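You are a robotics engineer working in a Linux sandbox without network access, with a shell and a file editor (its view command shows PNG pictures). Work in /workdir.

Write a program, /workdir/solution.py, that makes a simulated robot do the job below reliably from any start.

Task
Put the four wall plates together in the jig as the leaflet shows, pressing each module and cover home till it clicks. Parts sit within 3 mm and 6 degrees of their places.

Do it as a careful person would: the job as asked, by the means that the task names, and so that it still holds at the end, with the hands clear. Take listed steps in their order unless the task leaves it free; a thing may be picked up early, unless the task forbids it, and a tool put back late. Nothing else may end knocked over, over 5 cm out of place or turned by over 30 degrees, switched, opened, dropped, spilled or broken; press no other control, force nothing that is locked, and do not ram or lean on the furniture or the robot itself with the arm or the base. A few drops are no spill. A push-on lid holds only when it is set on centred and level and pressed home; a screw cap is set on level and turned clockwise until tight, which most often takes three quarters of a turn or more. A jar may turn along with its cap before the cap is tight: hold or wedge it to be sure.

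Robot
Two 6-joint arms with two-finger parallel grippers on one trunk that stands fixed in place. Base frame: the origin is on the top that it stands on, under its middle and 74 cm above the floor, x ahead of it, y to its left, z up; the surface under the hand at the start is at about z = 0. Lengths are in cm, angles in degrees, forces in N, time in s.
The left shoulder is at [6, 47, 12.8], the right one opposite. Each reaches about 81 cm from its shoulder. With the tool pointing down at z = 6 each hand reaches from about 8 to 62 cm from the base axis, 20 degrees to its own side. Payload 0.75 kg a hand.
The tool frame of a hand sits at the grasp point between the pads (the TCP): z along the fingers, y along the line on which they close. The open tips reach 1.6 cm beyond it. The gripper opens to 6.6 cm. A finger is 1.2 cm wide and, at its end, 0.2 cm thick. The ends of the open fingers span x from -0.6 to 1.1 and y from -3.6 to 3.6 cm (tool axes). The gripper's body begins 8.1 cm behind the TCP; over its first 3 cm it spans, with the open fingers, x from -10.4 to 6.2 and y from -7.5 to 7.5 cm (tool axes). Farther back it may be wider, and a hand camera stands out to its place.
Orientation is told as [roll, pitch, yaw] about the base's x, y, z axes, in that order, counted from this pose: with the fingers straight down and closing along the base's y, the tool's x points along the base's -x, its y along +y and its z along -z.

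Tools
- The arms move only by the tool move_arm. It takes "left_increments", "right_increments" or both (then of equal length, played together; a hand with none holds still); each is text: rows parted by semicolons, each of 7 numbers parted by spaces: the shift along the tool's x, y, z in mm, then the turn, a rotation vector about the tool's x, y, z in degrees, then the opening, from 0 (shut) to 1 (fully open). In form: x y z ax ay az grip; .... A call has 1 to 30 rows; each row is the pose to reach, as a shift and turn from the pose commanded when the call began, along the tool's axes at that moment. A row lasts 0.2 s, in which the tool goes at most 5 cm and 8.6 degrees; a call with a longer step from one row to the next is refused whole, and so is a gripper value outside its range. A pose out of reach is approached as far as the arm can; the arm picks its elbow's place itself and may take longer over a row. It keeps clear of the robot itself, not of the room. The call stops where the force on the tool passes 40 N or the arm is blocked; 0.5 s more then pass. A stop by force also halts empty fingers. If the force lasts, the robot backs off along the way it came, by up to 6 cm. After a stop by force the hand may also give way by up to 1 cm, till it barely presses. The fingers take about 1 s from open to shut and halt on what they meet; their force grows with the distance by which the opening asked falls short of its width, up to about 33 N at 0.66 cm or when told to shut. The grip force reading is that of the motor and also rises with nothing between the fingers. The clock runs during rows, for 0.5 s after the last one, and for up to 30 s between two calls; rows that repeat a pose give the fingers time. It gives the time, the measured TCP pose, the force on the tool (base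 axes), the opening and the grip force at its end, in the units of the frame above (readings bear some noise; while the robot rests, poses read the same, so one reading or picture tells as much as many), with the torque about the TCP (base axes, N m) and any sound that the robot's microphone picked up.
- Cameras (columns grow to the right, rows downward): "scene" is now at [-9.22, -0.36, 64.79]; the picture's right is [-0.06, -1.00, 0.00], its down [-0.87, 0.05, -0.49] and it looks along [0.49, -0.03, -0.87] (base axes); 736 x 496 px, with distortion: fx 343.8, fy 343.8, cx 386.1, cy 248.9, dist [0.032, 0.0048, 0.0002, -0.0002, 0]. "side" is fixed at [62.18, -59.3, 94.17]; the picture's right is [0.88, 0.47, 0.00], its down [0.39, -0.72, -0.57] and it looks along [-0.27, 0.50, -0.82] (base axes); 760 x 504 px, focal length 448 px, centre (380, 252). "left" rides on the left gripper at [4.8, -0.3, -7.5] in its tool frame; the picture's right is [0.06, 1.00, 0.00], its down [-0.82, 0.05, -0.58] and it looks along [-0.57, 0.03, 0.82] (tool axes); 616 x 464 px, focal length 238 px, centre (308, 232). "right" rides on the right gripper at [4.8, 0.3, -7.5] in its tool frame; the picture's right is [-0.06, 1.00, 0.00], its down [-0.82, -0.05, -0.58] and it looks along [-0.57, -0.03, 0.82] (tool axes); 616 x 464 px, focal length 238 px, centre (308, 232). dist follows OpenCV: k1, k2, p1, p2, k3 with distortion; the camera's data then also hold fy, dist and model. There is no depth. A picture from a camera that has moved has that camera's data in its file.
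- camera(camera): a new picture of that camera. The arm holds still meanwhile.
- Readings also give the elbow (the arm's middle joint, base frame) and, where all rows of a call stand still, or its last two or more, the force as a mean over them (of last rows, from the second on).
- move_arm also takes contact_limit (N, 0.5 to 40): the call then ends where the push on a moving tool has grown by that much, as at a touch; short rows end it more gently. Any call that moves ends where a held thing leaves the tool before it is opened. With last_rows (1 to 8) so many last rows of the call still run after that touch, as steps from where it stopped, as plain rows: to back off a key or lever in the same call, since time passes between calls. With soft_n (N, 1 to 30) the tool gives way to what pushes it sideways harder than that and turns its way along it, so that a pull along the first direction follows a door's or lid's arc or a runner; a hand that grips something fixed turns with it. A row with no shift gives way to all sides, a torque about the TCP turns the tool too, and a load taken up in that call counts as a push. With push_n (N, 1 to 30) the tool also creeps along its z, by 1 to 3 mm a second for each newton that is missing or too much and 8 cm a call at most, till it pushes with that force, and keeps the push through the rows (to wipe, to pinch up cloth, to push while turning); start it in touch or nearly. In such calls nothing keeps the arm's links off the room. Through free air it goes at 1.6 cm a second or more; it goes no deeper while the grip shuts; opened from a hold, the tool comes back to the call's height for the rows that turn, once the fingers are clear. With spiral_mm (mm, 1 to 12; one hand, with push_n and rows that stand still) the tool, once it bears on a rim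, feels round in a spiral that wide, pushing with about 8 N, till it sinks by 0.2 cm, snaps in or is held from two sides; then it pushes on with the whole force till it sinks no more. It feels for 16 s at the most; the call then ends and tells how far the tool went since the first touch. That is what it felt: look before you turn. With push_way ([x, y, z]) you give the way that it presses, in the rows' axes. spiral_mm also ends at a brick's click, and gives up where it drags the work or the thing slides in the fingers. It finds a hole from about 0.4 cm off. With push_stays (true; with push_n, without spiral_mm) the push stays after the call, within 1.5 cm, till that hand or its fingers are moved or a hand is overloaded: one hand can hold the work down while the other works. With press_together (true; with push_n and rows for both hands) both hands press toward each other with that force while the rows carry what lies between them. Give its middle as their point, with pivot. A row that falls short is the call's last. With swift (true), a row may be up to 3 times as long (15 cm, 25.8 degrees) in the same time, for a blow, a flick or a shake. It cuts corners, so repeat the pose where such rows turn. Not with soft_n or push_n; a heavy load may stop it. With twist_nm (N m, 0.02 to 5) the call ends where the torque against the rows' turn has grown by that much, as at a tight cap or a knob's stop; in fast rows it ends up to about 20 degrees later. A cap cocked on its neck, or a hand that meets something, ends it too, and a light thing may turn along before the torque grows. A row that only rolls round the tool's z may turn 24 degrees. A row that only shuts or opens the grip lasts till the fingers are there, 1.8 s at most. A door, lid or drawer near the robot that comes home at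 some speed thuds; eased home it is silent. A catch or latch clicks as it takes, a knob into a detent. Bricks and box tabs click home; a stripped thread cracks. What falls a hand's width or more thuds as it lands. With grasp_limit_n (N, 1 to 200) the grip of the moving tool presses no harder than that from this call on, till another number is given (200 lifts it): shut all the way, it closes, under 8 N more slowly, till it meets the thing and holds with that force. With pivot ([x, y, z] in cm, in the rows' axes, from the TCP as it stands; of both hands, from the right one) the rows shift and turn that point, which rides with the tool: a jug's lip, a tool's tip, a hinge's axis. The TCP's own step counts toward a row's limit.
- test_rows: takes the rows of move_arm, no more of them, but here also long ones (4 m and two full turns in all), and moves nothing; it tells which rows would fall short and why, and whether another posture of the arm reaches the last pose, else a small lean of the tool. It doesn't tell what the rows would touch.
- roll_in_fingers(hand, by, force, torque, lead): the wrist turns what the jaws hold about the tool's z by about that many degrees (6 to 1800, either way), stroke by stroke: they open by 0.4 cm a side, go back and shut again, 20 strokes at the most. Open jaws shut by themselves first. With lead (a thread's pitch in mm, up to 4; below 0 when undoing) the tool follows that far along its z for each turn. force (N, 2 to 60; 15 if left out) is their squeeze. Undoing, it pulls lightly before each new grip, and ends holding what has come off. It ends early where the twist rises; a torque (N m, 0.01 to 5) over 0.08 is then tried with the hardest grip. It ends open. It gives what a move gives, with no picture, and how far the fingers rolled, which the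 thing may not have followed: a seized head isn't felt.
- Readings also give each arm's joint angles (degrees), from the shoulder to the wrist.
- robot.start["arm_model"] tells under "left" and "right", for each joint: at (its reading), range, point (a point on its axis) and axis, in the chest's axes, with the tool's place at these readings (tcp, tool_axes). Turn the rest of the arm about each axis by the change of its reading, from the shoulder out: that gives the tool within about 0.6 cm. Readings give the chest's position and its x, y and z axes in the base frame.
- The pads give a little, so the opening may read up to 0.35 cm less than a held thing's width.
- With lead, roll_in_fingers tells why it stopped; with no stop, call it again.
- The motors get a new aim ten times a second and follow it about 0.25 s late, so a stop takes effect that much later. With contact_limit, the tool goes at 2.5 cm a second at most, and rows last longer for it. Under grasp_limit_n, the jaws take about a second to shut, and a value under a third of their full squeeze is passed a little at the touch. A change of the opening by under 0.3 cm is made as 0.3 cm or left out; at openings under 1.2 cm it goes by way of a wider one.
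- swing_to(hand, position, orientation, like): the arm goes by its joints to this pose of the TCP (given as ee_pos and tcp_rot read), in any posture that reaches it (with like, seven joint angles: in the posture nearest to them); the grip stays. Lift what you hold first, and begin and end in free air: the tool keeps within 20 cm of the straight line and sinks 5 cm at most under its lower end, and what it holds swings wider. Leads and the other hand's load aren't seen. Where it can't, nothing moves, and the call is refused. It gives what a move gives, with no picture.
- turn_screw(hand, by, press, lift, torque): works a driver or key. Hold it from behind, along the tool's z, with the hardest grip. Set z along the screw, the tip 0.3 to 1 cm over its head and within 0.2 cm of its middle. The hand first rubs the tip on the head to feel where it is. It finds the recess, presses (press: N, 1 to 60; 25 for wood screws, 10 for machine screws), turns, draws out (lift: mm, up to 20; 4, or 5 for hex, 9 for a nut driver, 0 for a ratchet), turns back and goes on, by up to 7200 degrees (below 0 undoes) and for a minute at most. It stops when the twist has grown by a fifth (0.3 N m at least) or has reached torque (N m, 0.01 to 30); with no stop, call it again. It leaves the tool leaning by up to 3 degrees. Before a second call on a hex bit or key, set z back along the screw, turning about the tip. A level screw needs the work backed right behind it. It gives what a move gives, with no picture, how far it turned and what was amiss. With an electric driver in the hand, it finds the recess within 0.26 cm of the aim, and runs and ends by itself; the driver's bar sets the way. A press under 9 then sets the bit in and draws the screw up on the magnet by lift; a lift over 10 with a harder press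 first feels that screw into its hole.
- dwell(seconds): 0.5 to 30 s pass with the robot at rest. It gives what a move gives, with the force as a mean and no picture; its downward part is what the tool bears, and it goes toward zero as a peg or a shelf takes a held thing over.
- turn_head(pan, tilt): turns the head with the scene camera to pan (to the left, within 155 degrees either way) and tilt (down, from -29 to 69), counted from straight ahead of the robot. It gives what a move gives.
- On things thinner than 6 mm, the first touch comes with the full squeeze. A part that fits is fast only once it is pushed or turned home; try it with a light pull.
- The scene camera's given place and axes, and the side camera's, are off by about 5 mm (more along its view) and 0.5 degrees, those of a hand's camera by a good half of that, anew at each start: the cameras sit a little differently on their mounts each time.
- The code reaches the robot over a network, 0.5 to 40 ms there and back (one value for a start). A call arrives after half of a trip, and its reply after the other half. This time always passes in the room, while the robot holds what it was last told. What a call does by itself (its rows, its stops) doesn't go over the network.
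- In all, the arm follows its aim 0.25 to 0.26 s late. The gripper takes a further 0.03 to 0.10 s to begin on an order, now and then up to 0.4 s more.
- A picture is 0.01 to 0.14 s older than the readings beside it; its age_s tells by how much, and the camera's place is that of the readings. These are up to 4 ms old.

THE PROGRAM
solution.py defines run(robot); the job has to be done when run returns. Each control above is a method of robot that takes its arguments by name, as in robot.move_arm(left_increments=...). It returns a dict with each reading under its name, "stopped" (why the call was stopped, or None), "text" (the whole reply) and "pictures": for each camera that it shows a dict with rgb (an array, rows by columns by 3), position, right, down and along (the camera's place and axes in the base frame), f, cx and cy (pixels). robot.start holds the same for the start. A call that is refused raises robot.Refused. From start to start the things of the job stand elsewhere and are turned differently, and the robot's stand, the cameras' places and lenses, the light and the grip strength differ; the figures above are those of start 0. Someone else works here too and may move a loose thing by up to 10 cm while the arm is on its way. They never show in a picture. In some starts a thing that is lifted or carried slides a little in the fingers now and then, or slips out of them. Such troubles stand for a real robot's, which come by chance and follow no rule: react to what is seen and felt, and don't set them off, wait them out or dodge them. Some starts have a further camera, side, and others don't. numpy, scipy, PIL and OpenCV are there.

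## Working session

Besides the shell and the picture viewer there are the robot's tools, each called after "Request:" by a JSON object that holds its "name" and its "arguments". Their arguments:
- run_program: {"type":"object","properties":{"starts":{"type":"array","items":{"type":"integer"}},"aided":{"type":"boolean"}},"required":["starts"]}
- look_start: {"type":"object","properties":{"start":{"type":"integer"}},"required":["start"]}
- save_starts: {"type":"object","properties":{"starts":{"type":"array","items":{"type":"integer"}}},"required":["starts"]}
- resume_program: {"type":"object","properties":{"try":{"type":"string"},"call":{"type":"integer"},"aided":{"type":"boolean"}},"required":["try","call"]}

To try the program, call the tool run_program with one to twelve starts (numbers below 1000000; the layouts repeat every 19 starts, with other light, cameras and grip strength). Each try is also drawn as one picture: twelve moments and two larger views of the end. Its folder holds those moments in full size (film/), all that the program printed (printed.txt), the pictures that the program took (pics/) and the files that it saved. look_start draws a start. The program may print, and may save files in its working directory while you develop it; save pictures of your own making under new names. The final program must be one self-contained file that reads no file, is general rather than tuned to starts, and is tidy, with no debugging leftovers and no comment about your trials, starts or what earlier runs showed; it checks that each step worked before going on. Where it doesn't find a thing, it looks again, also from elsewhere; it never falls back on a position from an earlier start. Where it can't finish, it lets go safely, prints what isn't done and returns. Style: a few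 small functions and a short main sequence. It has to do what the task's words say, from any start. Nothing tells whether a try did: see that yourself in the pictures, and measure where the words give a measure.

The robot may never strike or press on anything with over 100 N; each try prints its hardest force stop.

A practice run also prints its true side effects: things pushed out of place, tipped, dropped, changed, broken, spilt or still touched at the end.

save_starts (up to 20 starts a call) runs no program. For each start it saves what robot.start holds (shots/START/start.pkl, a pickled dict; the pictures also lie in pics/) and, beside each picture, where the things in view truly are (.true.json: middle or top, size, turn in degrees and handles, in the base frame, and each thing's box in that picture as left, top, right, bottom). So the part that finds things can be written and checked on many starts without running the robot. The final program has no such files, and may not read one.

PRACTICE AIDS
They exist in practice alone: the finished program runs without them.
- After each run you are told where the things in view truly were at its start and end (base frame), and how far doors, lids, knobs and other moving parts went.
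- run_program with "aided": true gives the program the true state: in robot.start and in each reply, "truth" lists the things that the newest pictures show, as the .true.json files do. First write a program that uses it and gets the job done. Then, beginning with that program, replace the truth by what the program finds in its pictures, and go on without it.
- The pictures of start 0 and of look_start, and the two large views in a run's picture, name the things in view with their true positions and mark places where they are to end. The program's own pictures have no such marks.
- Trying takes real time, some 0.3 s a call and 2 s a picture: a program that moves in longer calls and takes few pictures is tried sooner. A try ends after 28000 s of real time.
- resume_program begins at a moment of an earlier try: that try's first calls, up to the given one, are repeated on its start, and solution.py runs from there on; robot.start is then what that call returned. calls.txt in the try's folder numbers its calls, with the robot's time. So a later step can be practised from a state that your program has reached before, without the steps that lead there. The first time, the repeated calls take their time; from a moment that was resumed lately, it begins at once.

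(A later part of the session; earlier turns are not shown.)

Request:
{"name": "run_program", "arguments": {"starts": [0,15,16]}}

```text
start 0: the program ran to its end; ended at 75 s after 72 calls; force stops 2, the hardest at 47 N; side effects: none; picture: runs/004_start0/film.png
truly, at the start (base frame, cm): grey module frame middle [27.1, 39.8, 1.0], turned 131.0 degrees; orange module frame middle [39.8, 28.4, 1.0], turned 176.0 degrees; teal module frame middle [28.2, 27.9, 1.0], turned -57.0 degrees; purple module frame middle [46.5, 37.7, 1.0], turned -88.0 degrees; white switch module middle [42.3, -10.0, 1.1], turned 72.0 degrees; red bell module middle [46.4, -20.4, 1.1], turned -168.0 degrees; white switch module middle [47.5, 26.1, 1.1], turned 1.0 degrees; white cover plate middle [45.9, -48.2, 1.3], turned -91.0 degrees; yellow dimmer module middle [14.1, 8.6, 1.1], turned -21.0 degrees; black socket module middle [47.5, 3.0, 1.1], turned -178.0 degrees; yellow dimmer module middle [47.4, -29.5, 1.1], turned -115.0 degrees; green cover plate middle [33.5, -32.9, 1.5], turned 148.0 degrees; black socket module middle [43.5, 48.5, 1.1], turned 34.0 degrees; white switch module middle [46.0, 12.7, 1.1], turned -39.0 degrees; black socket module middle [36.9, 19.5, 1.1], turned -178.0 degrees; blue cover plate middle [46.5, -40.7, 1.8], turned -90.0 degrees
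truly, at the end (base frame, cm): grey module frame middle [27.1, 39.8, 1.0], turned 131.0 degrees; orange module frame middle [39.8, 28.4, 1.0], turned 176.0 degrees; teal module frame middle [28.2, 27.9, 1.0], turned -57.0 degrees; purple module frame middle [46.5, 37.7, 1.0], turned -88.0 degrees; white switch module middle [42.3, -10.0, 1.1], turned 72.0 degrees; red bell module middle [46.4, -20.4, 1.1], turned -168.0 degrees; white switch module middle [47.5, 26.1, 1.1], turned 1.0 degrees; white cover plate middle [45.9, -48.2, 1.3], turned -91.0 degrees; yellow dimmer module middle [14.1, 8.6, 1.1], turned -21.0 degrees; black socket module middle [47.5, 3.0, 1.1], turned -178.0 degrees; yellow dimmer module middle [47.4, -29.5, 1.1], turned -115.0 degrees; green cover plate middle [33.5, -32.9, 1.5], turned 148.0 degrees; black socket module middle [43.5, 48.5, 1.1], turned 34.0 degrees; white switch module middle [46.0, 12.7, 1.1], turned -39.0 degrees; black socket module middle [36.9, 19.5, 1.1], turned -178.0 degrees; blue cover plate middle [46.5, -40.7, 1.8], turned -90.0 degrees
.8] stopped in row 1 (left hand): the force on the tool changed by as much as was asked; the commanded pose now lies on the row's line, as far along as the tool got dt 1.8 05:27:27
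t: 67.0
left_ee_pos: [24.87, 9.9, 9.75]
left_tcp_rot: [-1.7, -0.5, 0.0]
left_wrist_force: [-0.9, 0.0, -0.8]
left_ft_torque: [-0.08, -0.08, 0.02]
left_width: 0.0
left_grasp_force: 26.0
left_joint angles: [62.9, 14.0, 0.0, 97.1, 0.4, 67.3, 62.7]
left_elbow: [11.9, 35.41, 40.51]
right_ee_pos: [29.89, -45.0, 21.54]
right_tcp_rot: [-0.2, 0.8, -0.1]
right_wrist_force: [0.9, 0.3, 0.3]
right_ft_torque: [-0.01, -0.01, -0.03]
right_width: 6.6
right_grasp_force: 0.1
right_joint angles: [4.9, -22.0, 0.0, 114.6, -0.1, 88.3, 4.9]
right_elbow: [0.31, -47.5, 42.89]
left joints allow a turn about the tool's z of: [230.0, -110.0]
chest position: [-0.01, 0.0, 12.8]
chest axes: [[1.0, 0.0, 0.0], [0.0, 1.0, 0.0], [0.0, 0.0, 1.0]]
head pan, tilt: [-3.1, 60.5]
stops so far: 2, the hardest at 47 N
stopped in row 1 (left hand): the force on the tool changed by as much as was asked; the commanded pose now lies on the row's line, as far along as the tool got
up 3 from read t 67.7 p-cmd [-0.08  0.22 -0.74] q-qc [ 0.2  -0.02  1.49 -0.43 -1.48  0.34] F [0.2, -0.6, -4.0] None dt 0.6 05:27:28
push20 t 72.8 p-cmd [-0.13  0.15 -1.13] q-qc [-0.08  0.73  1.4  -0.   -2.13  0.12] F [-3.5, 5.8, 23.4] None dt 2.7 05:27:31
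t: 72.8
left_ee_pos: [24.87, 10.15, 3.87]
left_tcp_rot: [-0.1, -0.1, -0.2]
left_wrist_force: [-3.5, 5.8, 23.4]
left_mean force: [-2.25, 4.5, 19.45]
left_ft_torque: [0.36, 0.2, 0.02]
left_width: 0.0
left_grasp_force: 25.8
left_joint angles: [62.9, 19.4, 0.0, 101.3, 0.0, 59.3, 62.7]
left_elbow: [13.1, 33.11, 39.11]
right_ee_pos: [29.89, -45.0, 21.54]
right_tcp_rot: [-0.2, 0.8, -0.1]
right_wrist_force: [1.1, 0.4, -0.1]
right_mean force: [0.56, 0.34, 0.0]
right_ft_torque: [0.07, 0.01, -0.04]
right_width: 6.6
right_grasp_force: 0.0
right_joint angles: [4.9, -22.0, 0.0, 114.6, -0.1, 88.3, 4.9]
right_elbow: [0.32, -47.51, 42.79]
left joints allow a turn about the tool's z of: [230.0, -110.0]
chest position: [-0.01, 0.0, 12.8]
chest axes: [[1.0, 0.0, 0.0002], [0.0, 1.0, 0.0001], [-0.0002, -0.0001, 1.0]]
head pan, tilt: [-3.1, 60.5]
stops so far: 2, the hardest at 47 N
zero t 73.5 p-cmd [-0.13  0.15 -1.13] q-qc [-0.08  0.73  1.4  -0.   -2.13  0.12] F [-3.1, 5.5, 23.3] None dt 1.2 05:27:33
up 3 t 74.2 p-cmd [-0.38  0.65 -3.65] q-qc [-0.08  3.1   2.97 -0.   -3.87  0.12] F [0.4, -0.4, -4.6] None dt 0.6 05:27:33

start 15: the program ran to its end; ended at 76 s after 72 calls; force stops 2, the hardest at 52 N; side effects: none; picture: runs/004_start15/film.png
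truly, at the start (base frame, cm): grey module frame middle [27.6, 46.5, 1.0], turned 29.0 degrees; orange module frame middle [42.3, 16.1, 1.0], turned 4.0 degrees; teal module frame middle [15.6, 27.3, 1.0], turned 99.0 degrees; purple module frame middle [39.9, 46.7, 1.0], turned 36.0 degrees; white switch module middle [32.5, -26.8, 1.1], turned -55.0 degrees; red bell module middle [50.1, -20.4, 1.1], turned 84.0 degrees; white switch module middle [48.2, 28.3, 1.1], turned 67.0 degrees; white cover plate middle [46.7, -28.2, 1.8], turned -92.0 degrees; yellow dimmer module middle [45.2, -6.3, 1.1], turned -154.0 degrees; black socket module middle [40.2, 29.6, 1.1], turned 76.0 degrees; yellow dimmer module middle [40.9, 3.6, 1.1], turned -20.0 degrees; green cover plate middle [16.0, -22.4, 0.6], turned -2.0 degrees; black socket module middle [12.4, 5.7, 1.1], turned 142.0 degrees; white switch module middle [21.6, 35.8, 1.1], turned -51.0 degrees; black socket module middle [50.0, 8.8, 1.1], turned 5.0 degrees; blue cover plate middle [45.2, -40.7, 1.8], turned -99.0 degrees
truly, at the end (base frame, cm): grey module frame middle [27.6, 46.5, 1.0], turned 29.0 degrees; orange module frame middle [42.3, 16.1, 1.0], turned 4.0 degrees; teal module frame middle [15.6, 27.3, 1.0], turned 99.0 degrees; purple module frame middle [39.9, 46.7, 1.0], turned 36.0 degrees; white switch module middle [32.5, -26.8, 1.1], turned -55.0 degrees; red bell module middle [50.1, -20.4, 1.1], turned 84.0 degrees; white switch module middle [48.2, 28.3, 1.1], turned 67.0 degrees; white cover plate middle [46.7, -28.2, 1.8], turned -92.0 degrees; yellow dimmer module middle [45.2, -6.3, 1.1], turned -154.0 degrees; black socket module middle [40.2, 29.6, 1.1], turned 76.0 degrees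; yellow dimmer module middle [40.9, 3.6, 1.1], turned -20.0 degrees; green cover plate middle [16.0, -22.4, 0.6], turned -2.0 degrees; black socket module middle [12.4, 5.7, 1.1], turned 142.0 degrees; white switch module middle [21.6, 35.8, 1.1], turned -51.0 degrees; black socket module middle [50.0, 8.8, 1.1], turned 5.0 degrees; blue cover plate middle [45.2, -40.7, 1.8], turned -99.0 degrees
.1] stopped in row 1 (left hand): the force on the tool changed by as much as was asked; the commanded pose now lies on the row's line, as far along as the tool got dt 1.6 05:27:29
t: 67.9
left_ee_pos: [24.79, 10.12, 9.99]
left_tcp_rot: [-1.9, -1.0, -0.1]
left_wrist_force: [-0.8, 2.8, -1.1]
left_ft_torque: [-0.07, -0.08, 0.0]
left_width: 0.0
left_grasp_force: 25.8
left_joint angles: [63.0, 13.2, 0.0, 97.7, 0.1, 66.9, 62.7]
left_elbow: [11.7, 35.79, 40.68]
right_ee_pos: [29.88, -45.02, 21.59]
right_tcp_rot: [-0.1, 0.9, 0.2]
right_wrist_force: [1.3, 0.1, -0.8]
right_ft_torque: [0.03, 0.03, -0.01]
right_width: 6.59
right_grasp_force: 0.1
right_joint angles: [4.7, -22.0, 0.0, 114.4, 0.0, 88.4, 4.5]
right_elbow: [0.32, -47.5, 42.9]
left joints allow a turn about the tool's z of: [230.0, -110.0]
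chest position: [0.0, 0.01, 12.8]
chest axes: [[1.0, 0.0, 0.0], [0.0, 1.0, 0.0], [0.0, 0.0, 1.0]]
head pan, tilt: [-0.6, 60.5]
stops so far: 2, the hardest at 52 N
stopped in row 1 (left hand): the force on the tool changed by as much as was asked; the commanded pose now lies on the row's line, as far along as the tool got
up 3 from read t 68.7 p-cmd [-0.13  0.27 -0.68] q-qc [ 0.06 -0.17  1.59 -0.23 -1.43  0.3 ] F [0.5, 0.9, -4.6] None dt 0.6 05:27:30
push20 t 73.8 p-cmd [-0.21  0.08 -0.96] q-qc [-0.08  0.53  1.2  -0.3  -1.93  0.32] F [-3.5, 4.5, 23.3] None dt 2.8 05:27:34
t: 73.8
left_ee_pos: [24.79, 10.08, 4.04]
left_tcp_rot: [-0.3, 0.1, -0.2]
left_wrist_force: [-3.5, 4.5, 23.3]
left_mean force: [-2.48, 3.43, 20.08]
left_ft_torque: [0.38, 0.35, 0.02]
left_width: 0.0
left_grasp_force: 25.6
left_joint angles: [62.9, 19.2, 0.0, 101.1, 0.3, 59.5, 62.5]
left_elbow: [13.12, 33.21, 39.18]
right_ee_pos: [29.89, -45.04, 21.59]
right_tcp_rot: [-0.1, 0.8, 0.2]
right_wrist_force: [0.3, 0.8, 0.5]
right_mean force: [0.56, 0.41, -0.13]
right_ft_torque: [-0.02, 0.02, -0.04]
right_width: 6.59
right_grasp_force: 0.2
right_joint angles: [4.7, -22.0, 0.0, 114.4, 0.0, 88.4, 4.5]
right_elbow: [0.32, -47.5, 42.9]
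left joints allow a turn about the tool's z of: [230.0, -110.0]
chest position: [0.0, 0.01, 12.8]
chest axes: [[1.0, 0.0, 0.0002], [0.0, 1.0, 0.0001], [-0.0002, -0.0001, 1.0]]
head pan, tilt: [-0.6, 60.5]
stops so far: 2, the hardest at 52 N
zero t 74.6 p-cmd [-0.21  0.08 -0.96] q-qc [-0.08  0.53  1.3  -0.3  -1.93  0.32] F [-2.7, 4.4, 24.0] None dt 1.4 05:27:36
up 3 t 75.3 p-cmd [-0.47  0.6  -3.48] q-qc [-0.08  3.    2.77 -0.3  -3.47  0.32] F [-0.7, -0.1, -4.5] None dt 0.7 05:27:36

start 16: the program ran to its end; ended at 76 s after 72 calls; force stops 2, the hardest at 52 N; side effects: none; picture: runs/004_start16/film.png
truly, at the start (base frame, cm): grey module frame middle [24.8, 48.1, 1.0], turned 62.0 degrees; orange module frame middle [45.8, 31.7, 1.0], turned -90.0 degrees; teal module frame middle [32.2, 36.1, 1.0], turned -86.0 degrees; purple module frame middle [37.4, 45.7, 1.0], turned -65.0 degrees; white switch module middle [49.6, -16.0, 1.1], turned -91.0 degrees; red bell module middle [44.9, -1.6, 1.1], turned 90.0 degrees; white switch module middle [13.7, 21.4, 1.1], turned -75.0 degrees; white cover plate middle [45.1, -28.2, 1.8], turned 154.0 degrees; yellow dimmer module middle [48.0, 9.0, 1.1], turned 132.0 degrees; black socket module middle [23.7, 28.2, 1.1], turned 96.0 degrees; yellow dimmer module middle [14.9, -3.4, 1.1], turned 121.0 degrees; green cover plate middle [24.2, -29.8, 1.5], turned -83.0 degrees; black socket module middle [42.2, 23.5, 1.1], turned 27.0 degrees; white switch module middle [43.7, 16.5, 1.1], turned 115.0 degrees; black socket module middle [41.3, 5.7, 1.1], turned 173.0 degrees; blue cover plate middle [45.3, -47.8, 0.6], turned -89.0 degrees
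truly, at the end (base frame, cm): grey module frame middle [24.8, 48.1, 1.0], turned 62.0 degrees; orange module frame middle [45.8, 31.7, 1.0], turned -90.0 degrees; teal module frame middle [32.2, 36.1, 1.0], turned -86.0 degrees; purple module frame middle [37.4, 45.7, 1.0], turned -65.0 degrees; white switch module middle [49.6, -16.0, 1.1], turned -91.0 degrees; red bell module middle [44.9, -1.6, 1.1], turned 90.0 degrees; white switch module middle [13.7, 21.4, 1.1], turned -75.0 degrees; white cover plate middle [45.1, -28.2, 1.8], turned 154.0 degrees; yellow dimmer module middle [48.0, 9.0, 1.1], turned 132.0 degrees; black socket module middle [23.7, 28.2, 1.1], turned 96.0 degrees; yellow dimmer module middle [14.9, -3.4, 1.1], turned 121.0 degrees; green cover plate middle [24.2, -29.8, 1.5], turned -83.0 degrees; black socket module middle [42.2, 23.5, 1.1], turned 27.0 degrees; white switch module middle [43.7, 16.5, 1.1], turned 115.0 degrees; black socket module middle [41.3, 5.7, 1.1], turned 173.0 degrees; blue cover plate middle [45.3, -47.8, 0.6], turned -89.0 degrees
 -2.7] stopped in row 1 (left hand): the force on the tool changed by as much as was asked; the commanded pose now lies on the row's line, as far along as the tool got dt 1.7 05:27:28
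t: 67.5
left_ee_pos: [25.01, 10.2, 9.79]
left_tcp_rot: [-2.0, -0.9, -0.1]
left_wrist_force: [-0.7, 1.3, -2.7]
left_ft_torque: [-0.12, -0.04, 0.01]
left_width: 0.0
left_grasp_force: 26.0
left_joint angles: [62.6, 13.3, 0.0, 97.9, 0.2, 66.6, 62.4]
left_elbow: [11.79, 35.68, 40.6]
right_ee_pos: [29.94, -44.95, 21.52]
right_tcp_rot: [0.0, 0.9, 0.1]
right_wrist_force: [0.2, -0.8, 0.4]
right_ft_torque: [0.02, 0.06, -0.02]
right_width: 6.6
right_grasp_force: 0.0
right_joint angles: [4.8, -21.8, 0.0, 114.5, 0.1, 88.3, 4.6]
right_elbow: [0.4, -47.51, 42.9]
left joints allow a turn about the tool's z of: [230.0, -110.0]
chest position: [-0.01, 0.01, 12.8]
chest axes: [[1.0, 0.0, 0.0], [0.0, 1.0, 0.0], [0.0, 0.0, 1.0]]
head pan, tilt: [2.0, 60.0]
stops so far: 2, the hardest at 52 N
stopped in row 1 (left hand): the force on the tool changed by as much as was asked; the commanded pose now lies on the row's line, as far along as the tool got
up 3 from read t 68.2 p-cmd [-0.14  0.25 -0.82] q-qc [ 0.14 -0.03  1.62 -0.32 -1.49  0.27] F [-0.6, 0.4, -4.5] None dt 0.6 05:27:29
push20 t 73.3 p-cmd [ 0.01  0.24 -1.13] q-qc [ 0.22  0.53  1.6  -0.1  -2.33  0.42] F [-2.1, 4.9, 23.8] None dt 2.9 05:27:33
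t: 73.3
left_ee_pos: [25.01, 10.24, 3.87]
left_tcp_rot: [-0.2, -0.1, -0.1]
left_wrist_force: [-2.1, 4.9, 23.8]
left_mean force: [-1.55, 4.09, 20.13]
left_ft_torque: [0.27, 0.18, 0.0]
left_width: 0.0
left_grasp_force: 25.2
left_joint angles: [62.6, 19.2, 0.0, 101.5, 0.1, 59.1, 62.4]
left_elbow: [13.11, 33.19, 39.2]
right_ee_pos: [29.94, -44.95, 21.52]
right_tcp_rot: [0.0, 0.9, 0.2]
right_wrist_force: [0.4, -0.1, 0.4]
right_mean force: [-0.1, -0.02, 0.11]
right_ft_torque: [-0.03, 0.04, 0.02]
right_width: 6.6
right_grasp_force: 0.2
right_joint angles: [4.8, -21.8, 0.0, 114.5, 0.1, 88.3, 4.6]
right_elbow: [0.4, -47.51, 42.9]
left joints allow a turn about the tool's z of: [230.0, -110.0]
chest position: [-0.01, 0.01, 12.8]
chest axes: [[1.0, 0.0, 0.0002], [0.0, 1.0, 0.0001], [-0.0002, -0.0001, 1.0]]
head pan, tilt: [2.0, 60.0]
stops so far: 2, the hardest at 52 N
zero t 74.0 p-cmd [ 0.01  0.24 -1.13] q-qc [ 0.22  0.53  1.6  -0.1  -2.33  0.42] F [-2.3, 5.1, 22.1] None dt 1.4 05:27:35
up 3 t 74.8 p-cmd [-0.19  0.64 -3.59] q-qc [ 0.22  3.1   2.87 -0.1  -3.97  0.42] F [-0.9, 2.5, -3.7] None dt 0.7 05:27:35
```

```bash
cd /workdir; ls -la; cat base.py kin.py mk.sh dev.py; cat runs/004_start0/printed.txt
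```

```text
total 100
drwxr-xr-x  7 agent agent 4096 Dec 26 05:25 .
drwxr-xr-x 22 root  root  4096 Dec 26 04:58 ..
-rw-r--r--  1 agent agent 1450 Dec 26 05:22 armfit.py
-rw-r--r--  1 agent agent 1889 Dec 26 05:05 base.py
-rw-r--r--  1 agent agent  254 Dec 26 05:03 crop.py
-rw-r--r--  1 agent agent  490 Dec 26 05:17 dev.py
-rw-r--r--  1 agent agent 1552 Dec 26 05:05 e1.py
-rw-r--r--  1 agent agent 2168 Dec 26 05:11 e2.py
-rw-r--r--  1 agent agent 1619 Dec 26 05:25 e3.py
-rw-r--r--  1 agent agent 1671 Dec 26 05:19 fing.py
-rw-r--r--  1 agent agent 2278 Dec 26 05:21 jig.py
-rw-r--r--  1 agent agent 1604 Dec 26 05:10 k0.py
-rw-r--r--  1 agent agent 2742 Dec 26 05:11 kin.py
-rwxr-xr-x  1 agent agent   44 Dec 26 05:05 mk.sh
-rw-r--r--  1 agent agent 4286 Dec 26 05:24 parts.py
drwxr-xr-x  2 agent agent 4096 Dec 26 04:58 pics
drwxr-xr-x  7 agent agent 4096 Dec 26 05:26 runs
drwxr-xr-x 21 agent agent 4096 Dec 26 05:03 shots
-rw-r--r--  1 agent agent 6250 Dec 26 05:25 solution.py
drwxr-xr-x  3 agent agent 4096 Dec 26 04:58 start0
drwxr-xr-x  2 agent agent 4096 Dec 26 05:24 tmp
-rw-r--r--  1 agent agent 5846 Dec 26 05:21 vis0.py
import numpy as np, cv2, pickle, time, json
from scipy.spatial.transform import Rotation as Rot
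R0=np.diag([-1.,1,-1])
def rpy2R(r): return Rot.from_euler('xyz',r,degrees=True).as_matrix()@R0
def R2rpy(R): return Rot.from_matrix(R@R0).as_euler('xyz',degrees=True)
def rv(v): return Rot.from_rotvec(np.asarray(v,float),degrees=True).as_matrix()
def torv(R): return Rot.from_matrix(R).as_rotvec(degrees=True)
np.set_printoptions(precision=2,suppress=True,linewidth=200)
class Rec:
    def __init__(s,robot):
        s.r=robot; s.last=dict(robot.start); s.log=[]; s.grip={'left':1.,'right':1.}
    def call(s,name,**k):
        t=time.time()
        r=getattr(s.r,name)(**k)
        s.last.update({a:b for a,b in r.items()})
        s.log.append((name,k,{a:b for a,b in r.items()}))
        s.dt=time.time()-t
        return r
    def pose(s,h): return np.array(s.last[h+'_ee_pos']),rpy2R(s.last[h+'_tcp_rot'])
    def rows(s,dp,dr,g,n=None,hold=0):
        if n is None: n=int(max(1,np.ceil(np.linalg.norm(dp)/3),np.ceil(np.linalg.norm(dr)/7)))
        L=[' '.join('%.2f'%v for v in [*(np.array(dp)*10*min(i,n)/n),*(np.array(dr)*min(i,n)/n)])+' %.3f'%g for i in range(1,n+1+hold)]
        return ';'.join(L)
    def rel(s,h,dp,dr=(0,0,0),g=None,n=None,hold=0,**k):
        "dp, dr in base axes"
        if g is not None: s.grip[h]=g
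        p,R=s.pose(h)
        return s.call('move_arm',**{h+'_increments':s.rows(R.T@np.array(dp,float),R.T@np.array(dr,float),s.grip[h],n,hold)},**k)
    def go(s,h,p,R,g=None,it=1,**k):
        for i in range(it):
            p0,Rm=s.pose(h)
            r=s.rel(h,np.array(p)-p0,torv(R@Rm.T),g,**k)
            p1,R1=s.pose(h)
            print(h,'go',np.array(p),'err',p1-p,torv(R1@R.T),'F',r[h+'_wrist_force'],r['stopped'],'t',r['t'],'dt %.1f'%s.dt)
        return r
    def save(s,name='log.pkl'):
        pickle.dump((s.r.start,s.log),open(name,'wb'))
SIDE={'left':1,'right':-1}
def Rz(a):
    c,s=np.cos(np.radians(a)),np.sin(np.radians(a)); return np.array([[c,-s,0],[s,c,0],[0,0,1.]])
def Ry(a):
    c,s=np.cos(np.radians(a)),np.sin(np.radians(a)); return np.array([[c,0,s],[0,1.,0],[-s,0,c]])
def Rx(a):
    c,s=np.cos(np.radians(a)),np.sin(np.radians(a)); return np.array([[1.,0,0],[0,c,-s],[0,s,c]])
def q6(h,q7):
    q=np.delete(np.array(q7,float),2)
    if h=='left': q=q*[-1,1,1,-1,1,-1]
    return q
def q7(h,q):
    q=np.array(q,float)
    if h=='left': q=q*[-1,1,1,-1,1,-1]
    return list(np.insert(q,2,0))
def chain(h,q):
    S=np.array([6,47*SIDE[h],12.8]); A=Rz(q[0]); B=A@Ry(q[1]); E=S+B@[5.955,0,30]; C=B@Ry(q[2]); W=E+C@[0,0,30]
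    D=C@Rz(q[3]); F=D@Ry(q[4]); R=F@Rz(q[5]); p=W+R@[0,0,19.97]
    return p,R,np.array([S,S,E,W,W,W]),np.array([[0,0,1],A[:,1],A[:,1],C[:,2],D[:,1],R[:,2]])
def fk(h,q): return chain(h,q)[:2]
def jac(h,q):
    p,R,P,A=chain(h,q); return np.vstack([np.cross(A,p-P).T,A.T])
def ik(h,p,R,near=None):
    W=p-19.97*R[:,2]-[6,47*SIDE[h],12.8]
    q1=np.degrees(np.arctan2(W[1],W[0])); r=np.hypot(W[0],W[1]); d=np.hypot(r,W[2]); L1=np.hypot(5.955,30); a0=np.degrees(np.arctan2(5.955,30))
    c=(d*d-L1*L1-900)/(60*L1)
    if abs(c)>1: return None
    e=np.arccos(c)
    q2=np.degrees(np.arctan2(r,W[2])-np.arctan2(30*np.sin(e),L1+30*np.cos(e)))-a0; q3=np.degrees(e)+a0
    M=(Rz(q1)@Ry(q2+q3)).T@R
    b=np.degrees(np.arccos(np.clip(M[2,2],-1,1))); a=np.degrees(np.arctan2(M[1,2],M[0,2])); g=np.degrees(np.arctan2(M[2,1],-M[2,0]))
    w=lambda x:(x+180)%360-180
    s=[np.array([q1,q2,q3,a,b,g]),np.array([q1,q2,q3,w(a+180),-b,w(g+180)])]
    return min(s,key=lambda q:abs(q[3]-(0 if near is None else near[3])))
class Arm:
    def __init__(s,b,h):
        s.b=b; s.h=h; s.p=None
    def q(s): return q6(s.h,s.b.last[s.h+'_joint angles'])
    def swing(s,p,R,like=None):
        q=ik(s.h,np.array(p,float),R)
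        r=s.b.call('swing_to',hand=s.h,position=[float(v) for v in p],orientation=[float(v) for v in R2rpy(R)],like=[float(v) for v in q7(s.h,q)])
        s.p,s.R=np.array(p,float),R; r['cmd']=s.b.log[-1][2]['cmd']=(s.h,s.p,s.R); return r
    def to(s,p,R=None,g=None,**k):
        if R is None: R=s.R
        if g is not None: s.b.grip[s.h]=g
        n=k.pop('n',None); hold=k.pop('hold',0)
        r=s.b.call('move_arm',**{s.h+'_increments':s.b.rows(s.R.T@(np.array(p)-s.p),torv(s.R.T@R),s.b.grip[s.h],n,hold)},**k)
        s.p,s.R=np.array(p,float),R; s.b.log[-1][2]['cmd']=(s.h,s.p,s.R)
        if r['stopped'] or 'reach' in r['text']: print('!!',s.h,p,r['stopped'],[l for l in r['text'].split('\n') if 'reach' in l])
        return r
    def toq(s,q,**k): return s.to(*fk(s.h,q),**k)
    def pic(s): return s.b.call('camera',camera=s.h)
#!/bin/bash
cat "$@" > /workdir/solution.py
exec(open('/workdir/base.py').read()); exec(open('/workdir/kin.py').read())
def sheet(ims,cols,out,scale=1):
    ims=[cv2.resize(i,None,fx=scale,fy=scale,interpolation=cv2.INTER_CUBIC if scale>1 else cv2.INTER_AREA) for i in ims]
    h=max(i.shape[0] for i in ims); w=max(i.shape[1] for i in ims)
    S=np.zeros((h*((len(ims)+cols-1)//cols),w*cols,3),np.uint8)
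    for k,i in enumerate(ims): S[k//cols*h:k//cols*h+i.shape[0],k%cols*w:k%cols*w+i.shape[1]]=i
    cv2.imwrite(out,S[:,:,::-1])
swing t 2.4 p-cmd [ 0.04  0.18 -0.33] q-qc [0.44 0.76 0.04 0.   0.1  0.44] F [5.5, 1.6, 3.1] None dt 2.3 05:26:21
swing t 4.0 p-cmd [-0.22  0.51 -0.71] q-qc [ 0.13  0.36  0.84 -0.1   0.4   0.63] F [-4.8, 7.4, -1.1] None dt 2.1 05:26:23
swing same t 4.7 p-cmd [-0.2   0.49 -0.73] q-qc [ 0.13  0.36  0.84 -0.1   0.3   0.53] F [-4.6, 7.6, 0.2] None dt 0.7 05:26:24
swing same t 5.4 p-cmd [-0.2   0.48 -0.72] q-qc [ 0.13  0.36  0.84 -0.1   0.3   0.53] F [-4.7, 7.4, -1.1] None dt 0.5 05:26:24
swing same t 6.1 p-cmd [-0.19  0.47 -0.72] q-qc [ 0.13  0.36  0.84 -0.1   0.3   0.53] F [-3.7, 7.5, -0.4] None dt 1.5 05:26:26
swing near t 6.9 p-cmd [ 0.02  0.14 -0.27] q-qc [ 0.13  0.49 -0.2  -0.1   0.41  0.53] F [1.0, -0.7, 3.1] None dt 0.8 05:26:27
zero t 8.3 p-cmd [-0.03  0.37 -1.09] q-qc [ 0.23  1.19  0.4  -0.    0.21  0.43] F [0.9, 0.1, -0.7] None dt 0.7 05:26:28
zero t 9.0 p-cmd [-0.02  0.33 -1.07] q-qc [ 0.23  1.19  0.4  -0.    0.21  0.43] F [0.7, 0.3, -1.5] None dt 0.6 05:26:29
zero t 9.8 p-cmd [-0.02  0.33 -1.07] q-qc [ 0.23  1.19  0.4  -0.    0.21  0.43] F [0.0, 0.4, -1.5] None dt 0.5 05:26:29
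zero t 10.5 p-cmd [-0.02  0.33 -1.06] q-qc [ 0.23  1.19  0.4  -0.    0.21  0.43] F [1.4, 0.0, -0.6] None dt 0.7 05:26:30
zero t 11.2 p-cmd [-0.02  0.33 -1.06] q-qc [ 0.23  1.19  0.4  -0.    0.21  0.43] F [0.0, 0.2, -0.1] None dt 1.4 05:26:31
zero t 11.9 p-cmd [-0.02  0.32 -1.05] q-qc [ 0.23  1.19  0.4  -0.    0.21  0.43] F [0.8, -1.4, -1.3] None dt 0.5 05:26:32
zero t 12.6 p-cmd [-0.02  0.32 -1.05] q-qc [ 0.23  1.19  0.4  -0.    0.21  0.43] F [0.2, -1.0, -0.9] None dt 0.6 05:26:32
zero t 13.3 p-cmd [-0.03  0.32 -1.05] q-qc [ 0.23  1.09  0.4  -0.    0.21  0.43] F [0.2, -0.8, -0.9] None dt 0.5 05:26:33
zero10 t 16.0 p-cmd [-0.03  0.31 -1.03] q-qc [ 0.23  1.09  0.3  -0.    0.21  0.43] F [0.7, 0.3, -0.5] None dt 1.7 05:26:35
zero10 t 18.7 p-cmd [-0.04  0.3  -1.02] q-qc [ 0.23  1.09  0.3  -0.    0.21  0.43] F [0.2, -0.7, -1.0] None dt 2.8 05:26:37
zero10 t 21.4 p-cmd [-0.06  0.31 -1.02] q-qc [ 0.13  1.09  0.3  -0.    0.21  0.43] F [1.3, 0.1, 0.1] None dt 1.6 05:26:39
w+.1 t 22.1 p-cmd [-0.12  0.27 -1.01] q-qc [0.03 1.09 0.3  0.   0.21 0.43] F [0.7, -0.1, -0.6] None dt 1.2 05:26:40
w+.1 t 22.8 p-cmd [-0.16  0.14 -1.01] q-qc [-0.07  1.09  0.3   0.    0.01  0.43] F [2.1, -2.4, 0.4] None dt 0.8 05:26:41
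w+.1 t 23.6 p-cmd [-0.21  0.09 -1.02] q-qc [-0.17  1.09  0.3   0.   -0.09  0.33] F [2.9, -5.2, 1.5] None dt 0.7 05:26:42
w+.1 t 24.3 p-cmd [-0.28  0.05 -1.02] q-qc [-0.17  1.09  0.4   0.   -0.09  0.33] F [3.8, -6.2, 1.0] None dt 0.6 05:26:42
w+.1 t 25.0 p-cmd [-0.3   0.09 -1.06] q-qc [-0.27  1.09  0.5   0.   -0.19  0.33] F [3.6, -6.9, 0.4] None dt 0.5 05:26:43
w+.1 t 25.7 p-cmd [-0.25  0.08 -1.09] q-qc [-0.17  1.09  0.5   0.   -0.19  0.33] F [3.4, -6.1, 1.5] None dt 0.5 05:26:43
w+.1 t 26.4 p-cmd [-0.27  0.07 -1.09] q-qc [-0.27  1.09  0.5   0.1  -0.19  0.23] F [1.3, -3.6, 1.2] None dt 0.7 05:26:44
w+.1 t 27.1 p-cmd [-0.34  0.03 -1.09] q-qc [-0.37  1.09  0.5   0.1  -0.19  0.23] F [1.0, -3.9, -0.5] None dt 0.7 05:26:45
w+.1 t 27.8 p-cmd [-0.32  0.09 -1.06] q-qc [-0.27  1.09  0.5   0.1  -0.09  0.23] F [0.3, -1.8, 0.6] None dt 1.2 05:26:46
w+.1 t 28.5 p-cmd [-0.27  0.27 -1.01] q-qc [-0.17  1.09  0.4   0.    0.41  0.23] F [-3.2, 4.2, -0.2] None dt 0.7 05:26:47
w-.1 t 29.2 p-cmd [-0.17  0.27 -0.99] q-qc [0.03 1.09 0.4  0.   0.21 0.23] F [0.9, 0.7, 0.0] None dt 0.7 05:26:47
w-.1 t 29.9 p-cmd [-0.11  0.32 -0.98] q-qc [0.13 1.09 0.4  0.   0.21 0.23] F [-2.0, 4.2, -0.9] None dt 0.7 05:26:48
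w-.1 t 30.6 p-cmd [ 0.03  0.24 -1.  ] q-qc [ 0.23  1.09  0.4   0.   -0.09  0.13] F [1.6, -2.2, -0.6] None dt 0.7 05:26:49
w-.1 t 31.4 p-cmd [ 0.11  0.26 -1.01] q-qc [ 0.33  1.09  0.4   0.   -0.29  0.13] F [2.4, -5.1, 1.9] None dt 0.6 05:26:49
w-.1 t 32.1 p-cmd [ 0.17  0.31 -1.01] q-qc [ 0.43  1.09  0.4   0.   -0.29  0.13] F [4.1, -4.8, 0.5] None dt 0.6 05:26:50
w-.1 t 32.8 p-cmd [ 0.13  0.43 -1.02] q-qc [0.43 1.09 0.4  0.   0.11 0.13] F [0.1, 2.9, -0.8] None dt 0.6 05:26:50
w-.1 t 33.5 p-cmd [ 0.15  0.42 -1.02] q-qc [0.43 1.09 0.4  0.   0.11 0.13] F [0.5, 0.6, -0.9] None dt 1.4 05:26:52
w-.1 t 34.2 p-cmd [ 0.14  0.44 -1.02] q-qc [ 0.43  1.09  0.4  -0.1   0.11  0.13] F [1.3, 0.0, -0.7] None dt 0.7 05:26:53
w-.1 t 34.9 p-cmd [ 0.11  0.42 -1.  ] q-qc [ 0.43  1.09  0.4  -0.1   0.11  0.13] F [0.3, 0.2, -0.4] None dt 0.7 05:26:53
w-.1 t 35.6 p-cmd [ 0.09  0.41 -1.  ] q-qc [ 0.43  0.99  0.4  -0.1   0.11  0.13] F [0.6, 0.4, -0.6] None dt 0.7 05:26:54
down fast t 37.2 p-cmd [ 0.09  0.24 -0.14] q-qc [ 0.33  0.22 -0.15 -0.1   0.62  0.03] F [0.2, -0.6, 3.1] None dt 0.7 05:26:56
down fast t 38.6 p-cmd [ 0.07  0.27 -0.12] q-qc [ 0.33  0.22 -0.05 -0.1   0.52  0.03] F [0.3, -0.2, 2.5] None dt 1.3 05:26:58
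down fast t 40.1 p-cmd [ 0.1   0.21 -0.11] q-qc [ 0.33  0.32 -0.25 -0.1   0.62  0.03] F [0.4, 0.1, 3.3] None dt 0.7 05:26:59
down slow t 43.3 p-cmd [ 0.08  0.22 -0.37] q-qc [ 0.23  0.42  0.05 -0.1   0.22  0.03] F [-0.2, -0.7, 2.9] None dt 2.0 05:27:02
down slow t 46.5 p-cmd [ 0.1   0.21 -0.35] q-qc [ 0.23  0.42  0.05 -0.1   0.32  0.03] F [0.3, 0.4, 3.6] None dt 1.9 05:27:05
down slow t 49.7 p-cmd [ 0.11  0.14 -0.32] q-qc [ 0.23  0.52 -0.15 -0.1   0.32  0.03] F [0.9, -0.3, 2.9] None dt 2.5 05:27:09
press z=6 t 52.7 p-cmd [ 0.01 -0.03 -0.22] q-qc [ 0.08  0.59 -0.48 -0.14  0.58  0.24] F [0.7, 0.2, 3.7] None dt 0.9 05:27:12
press z=5 t 53.9 p-cmd [ 0.    0.01 -0.23] q-qc [ 0.08  0.61 -0.47 -0.14  0.56  0.15] F [0.3, 0.5, 4.6] None dt 0.9 05:27:13
press z=4 t 55.0 p-cmd [-0.05  0.09 -0.12] q-qc [ 0.08  0.38 -0.3  -0.14  0.62  0.15] F [1.2, -0.5, 6.4] None dt 1.3 05:27:14
press z=3 t 56.1 p-cmd [-0.06  0.1   0.88] q-qc [ 0.08 -0.9  -0.57 -0.14  1.76  0.15] F [-1.7, 2.6, 21.5] None dt 1.6 05:27:16
!! left [25, 10, 2] stopped in row 3 (left hand): the force on the tool passed its limit at 46 N (the readings are from after the stop); the commanded pose is now the measured one []
press z=2 t 57.1 p-cmd [-0.11  0.06  1.88] q-qc [-0.02 -1.92 -1.07 -0.25  3.19  0.16] F [-2.0, 1.8, 0.2] stopped in row 3 (left hand): the force on the tool passed its limit at 46 N (the readings are from after the stop); the commanded pose is now the measured one dt 1.0 05:27:17
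press z=1 t 58.2 p-cmd [-0.07 -0.04  2.87] q-qc [-0.02 -2.99 -1.51 -0.25  4.4   0.16] F [0.3, 1.6, 15.0] None dt 0.8 05:27:18
press z=0 t 59.3 p-cmd [-0.08 -0.08  3.86] q-qc [-0.02 -4.4  -1.59 -0.35  5.29  0.17] F [-4.4, 8.1, 29.3] None dt 0.9 05:27:18
!! left [25, 10, -1] stopped in row 2 (left hand): the force on the tool passed its limit at 47 N (the readings are from after the stop); the commanded pose is now the measured one []
press z=-1 t 60.2 p-cmd [-0.1  -0.09  4.88] q-qc [-0.02 -5.65 -1.81 -0.56  6.55  0.18] F [-2.2, 2.9, -1.0] stopped in row 2 (left hand): the force on the tool passed its limit at 47 N (the readings are from after the stop); the commanded pose is now the measured one dt 0.8 05:27:19
press z=-2 t 61.3 p-cmd [-0.1  -0.15  5.86] q-qc [-0.02 -6.84 -2.16 -0.46  8.    0.18] F [-1.6, 5.3, 14.9] None dt 1.9 05:27:21
press z=0 t 62.5 p-cmd [-0.28  0.27  4.03] q-qc [-0.02 -4.6  -1.69 -0.55  6.59  0.17] F [-0.1, -1.5, -5.3] None dt 1.1 05:27:22
press z=2 t 63.6 p-cmd [-0.26  0.17  3.91] q-qc [-0.02 -3.92 -2.37 -0.55  6.79  0.16] F [-0.1, -1.5, -5.6] None dt 0.9 05:27:23
press z=4 t 64.7 p-cmd [-0.25  0.18  3.97] q-qc [-0.02 -3.62 -2.9  -0.54  7.02  0.15] F [0.6, -1.9, -5.3] None dt 0.9 05:27:24
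press z=6 t 65.8 p-cmd [-0.26  0.15  3.86] q-qc [-0.02 -3.11 -3.38 -0.54  6.98  0.14] F [0.6, -1.2, -5.9] None dt 1.1 05:27:25
!! left [25, 10, 2] stopped in row 1 (left hand): the force on the tool changed by as much as was asked; the commanded pose now lies on the row's line, as far along as the tool got []
contact t 67.0 p-cmd [-0.13 -0.1   7.75] q-qc [-0.02 -6.92 -5.87 -0.55 12.39  0.16] F [-0.9, 0.0, -0.8] stopped in row 1 (left hand): the force on the tool changed by as much as was asked; the commanded pose now lies on the row's line, as far along as the tool got dt 1.8 05:27:27
t: 67.0
left_ee_pos: [24.87, 9.9, 9.75]
left_tcp_rot: [-1.7, -0.5, 0.0]
left_wrist_force: [-0.9, 0.0, -0.8]
left_ft_torque: [-0.08, -0.08, 0.02]
left_width: 0.0
left_grasp_force: 26.0
left_joint angles: [62.9, 14.0, 0.0, 97.1, 0.4, 67.3, 62.7]
left_elbow: [11.9, 35.41, 40.51]
right_ee_pos: [29.89, -45.0, 21.54]
right_tcp_rot: [-0.2, 0.8, -0.1]
right_wrist_force: [0.9, 0.3, 0.3]
right_ft_torque: [-0.01, -0.01, -0.03]
right_width: 6.6
right_grasp_force: 0.1
right_joint angles: [4.9, -22.0, 0.0, 114.6, -0.1, 88.3, 4.9]
right_elbow: [0.31, -47.5, 42.89]
left joints allow a turn about the tool's z of: [230.0, -110.0]
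chest position: [-0.01, 0.0, 12.8]
chest axes: [[1.0, 0.0, 0.0], [0.0, 1.0, 0.0], [0.0, 0.0, 1.0]]
head pan, tilt: [-3.1, 60.5]
stops so far: 2, the hardest at 47 N
stopped in row 1 (left hand): the force on the tool changed by as much as was asked; the commanded pose now lies on the row's line, as far along as the tool got
up 3 from read t 67.7 p-cmd [-0.08  0.22 -0.74] q-qc [ 0.2  -0.02  1.49 -0.43 -1.48  0.34] F [0.2, -0.6, -4.0] None dt 0.6 05:27:28
push20 t 72.8 p-cmd [-0.13  0.15 -1.13] q-qc [-0.08  0.73  1.4  -0.   -2.13  0.12] F [-3.5, 5.8, 23.4] None dt 2.7 05:27:31
t: 72.8
left_ee_pos: [24.87, 10.15, 3.87]
left_tcp_rot: [-0.1, -0.1, -0.2]
left_wrist_force: [-3.5, 5.8, 23.4]
left_mean force: [-2.25, 4.5, 19.45]
left_ft_torque: [0.36, 0.2, 0.02]
left_width: 0.0
left_grasp_force: 25.8
left_joint angles: [62.9, 19.4, 0.0, 101.3, 0.0, 59.3, 62.7]
left_elbow: [13.1, 33.11, 39.11]
right_ee_pos: [29.89, -45.0, 21.54]
right_tcp_rot: [-0.2, 0.8, -0.1]
right_wrist_force: [1.1, 0.4, -0.1]
right_mean force: [0.56, 0.34, 0.0]
right_ft_torque: [0.07, 0.01, -0.04]
right_width: 6.6
right_grasp_force: 0.0
right_joint angles: [4.9, -22.0, 0.0, 114.6, -0.1, 88.3, 4.9]
right_elbow: [0.32, -47.51, 42.79]
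left joints allow a turn about the tool's z of: [230.0, -110.0]
chest position: [-0.01, 0.0, 12.8]
chest axes: [[1.0, 0.0, 0.0002], [0.0, 1.0, 0.0001], [-0.0002, -0.0001, 1.0]]
head pan, tilt: [-3.1, 60.5]
stops so far: 2, the hardest at 47 N
zero t 73.5 p-cmd [-0.13  0.15 -1.13] q-qc [-0.08  0.73  1.4  -0.   -2.13  0.12] F [-3.1, 5.5, 23.3] None dt 1.2 05:27:33
up 3 t 74.2 p-cmd [-0.38  0.65 -3.65] q-qc [-0.08  3.1   2.97 -0.   -3.87  0.12] F [0.4, -0.4, -4.6] None dt 0.6 05:27:33
```

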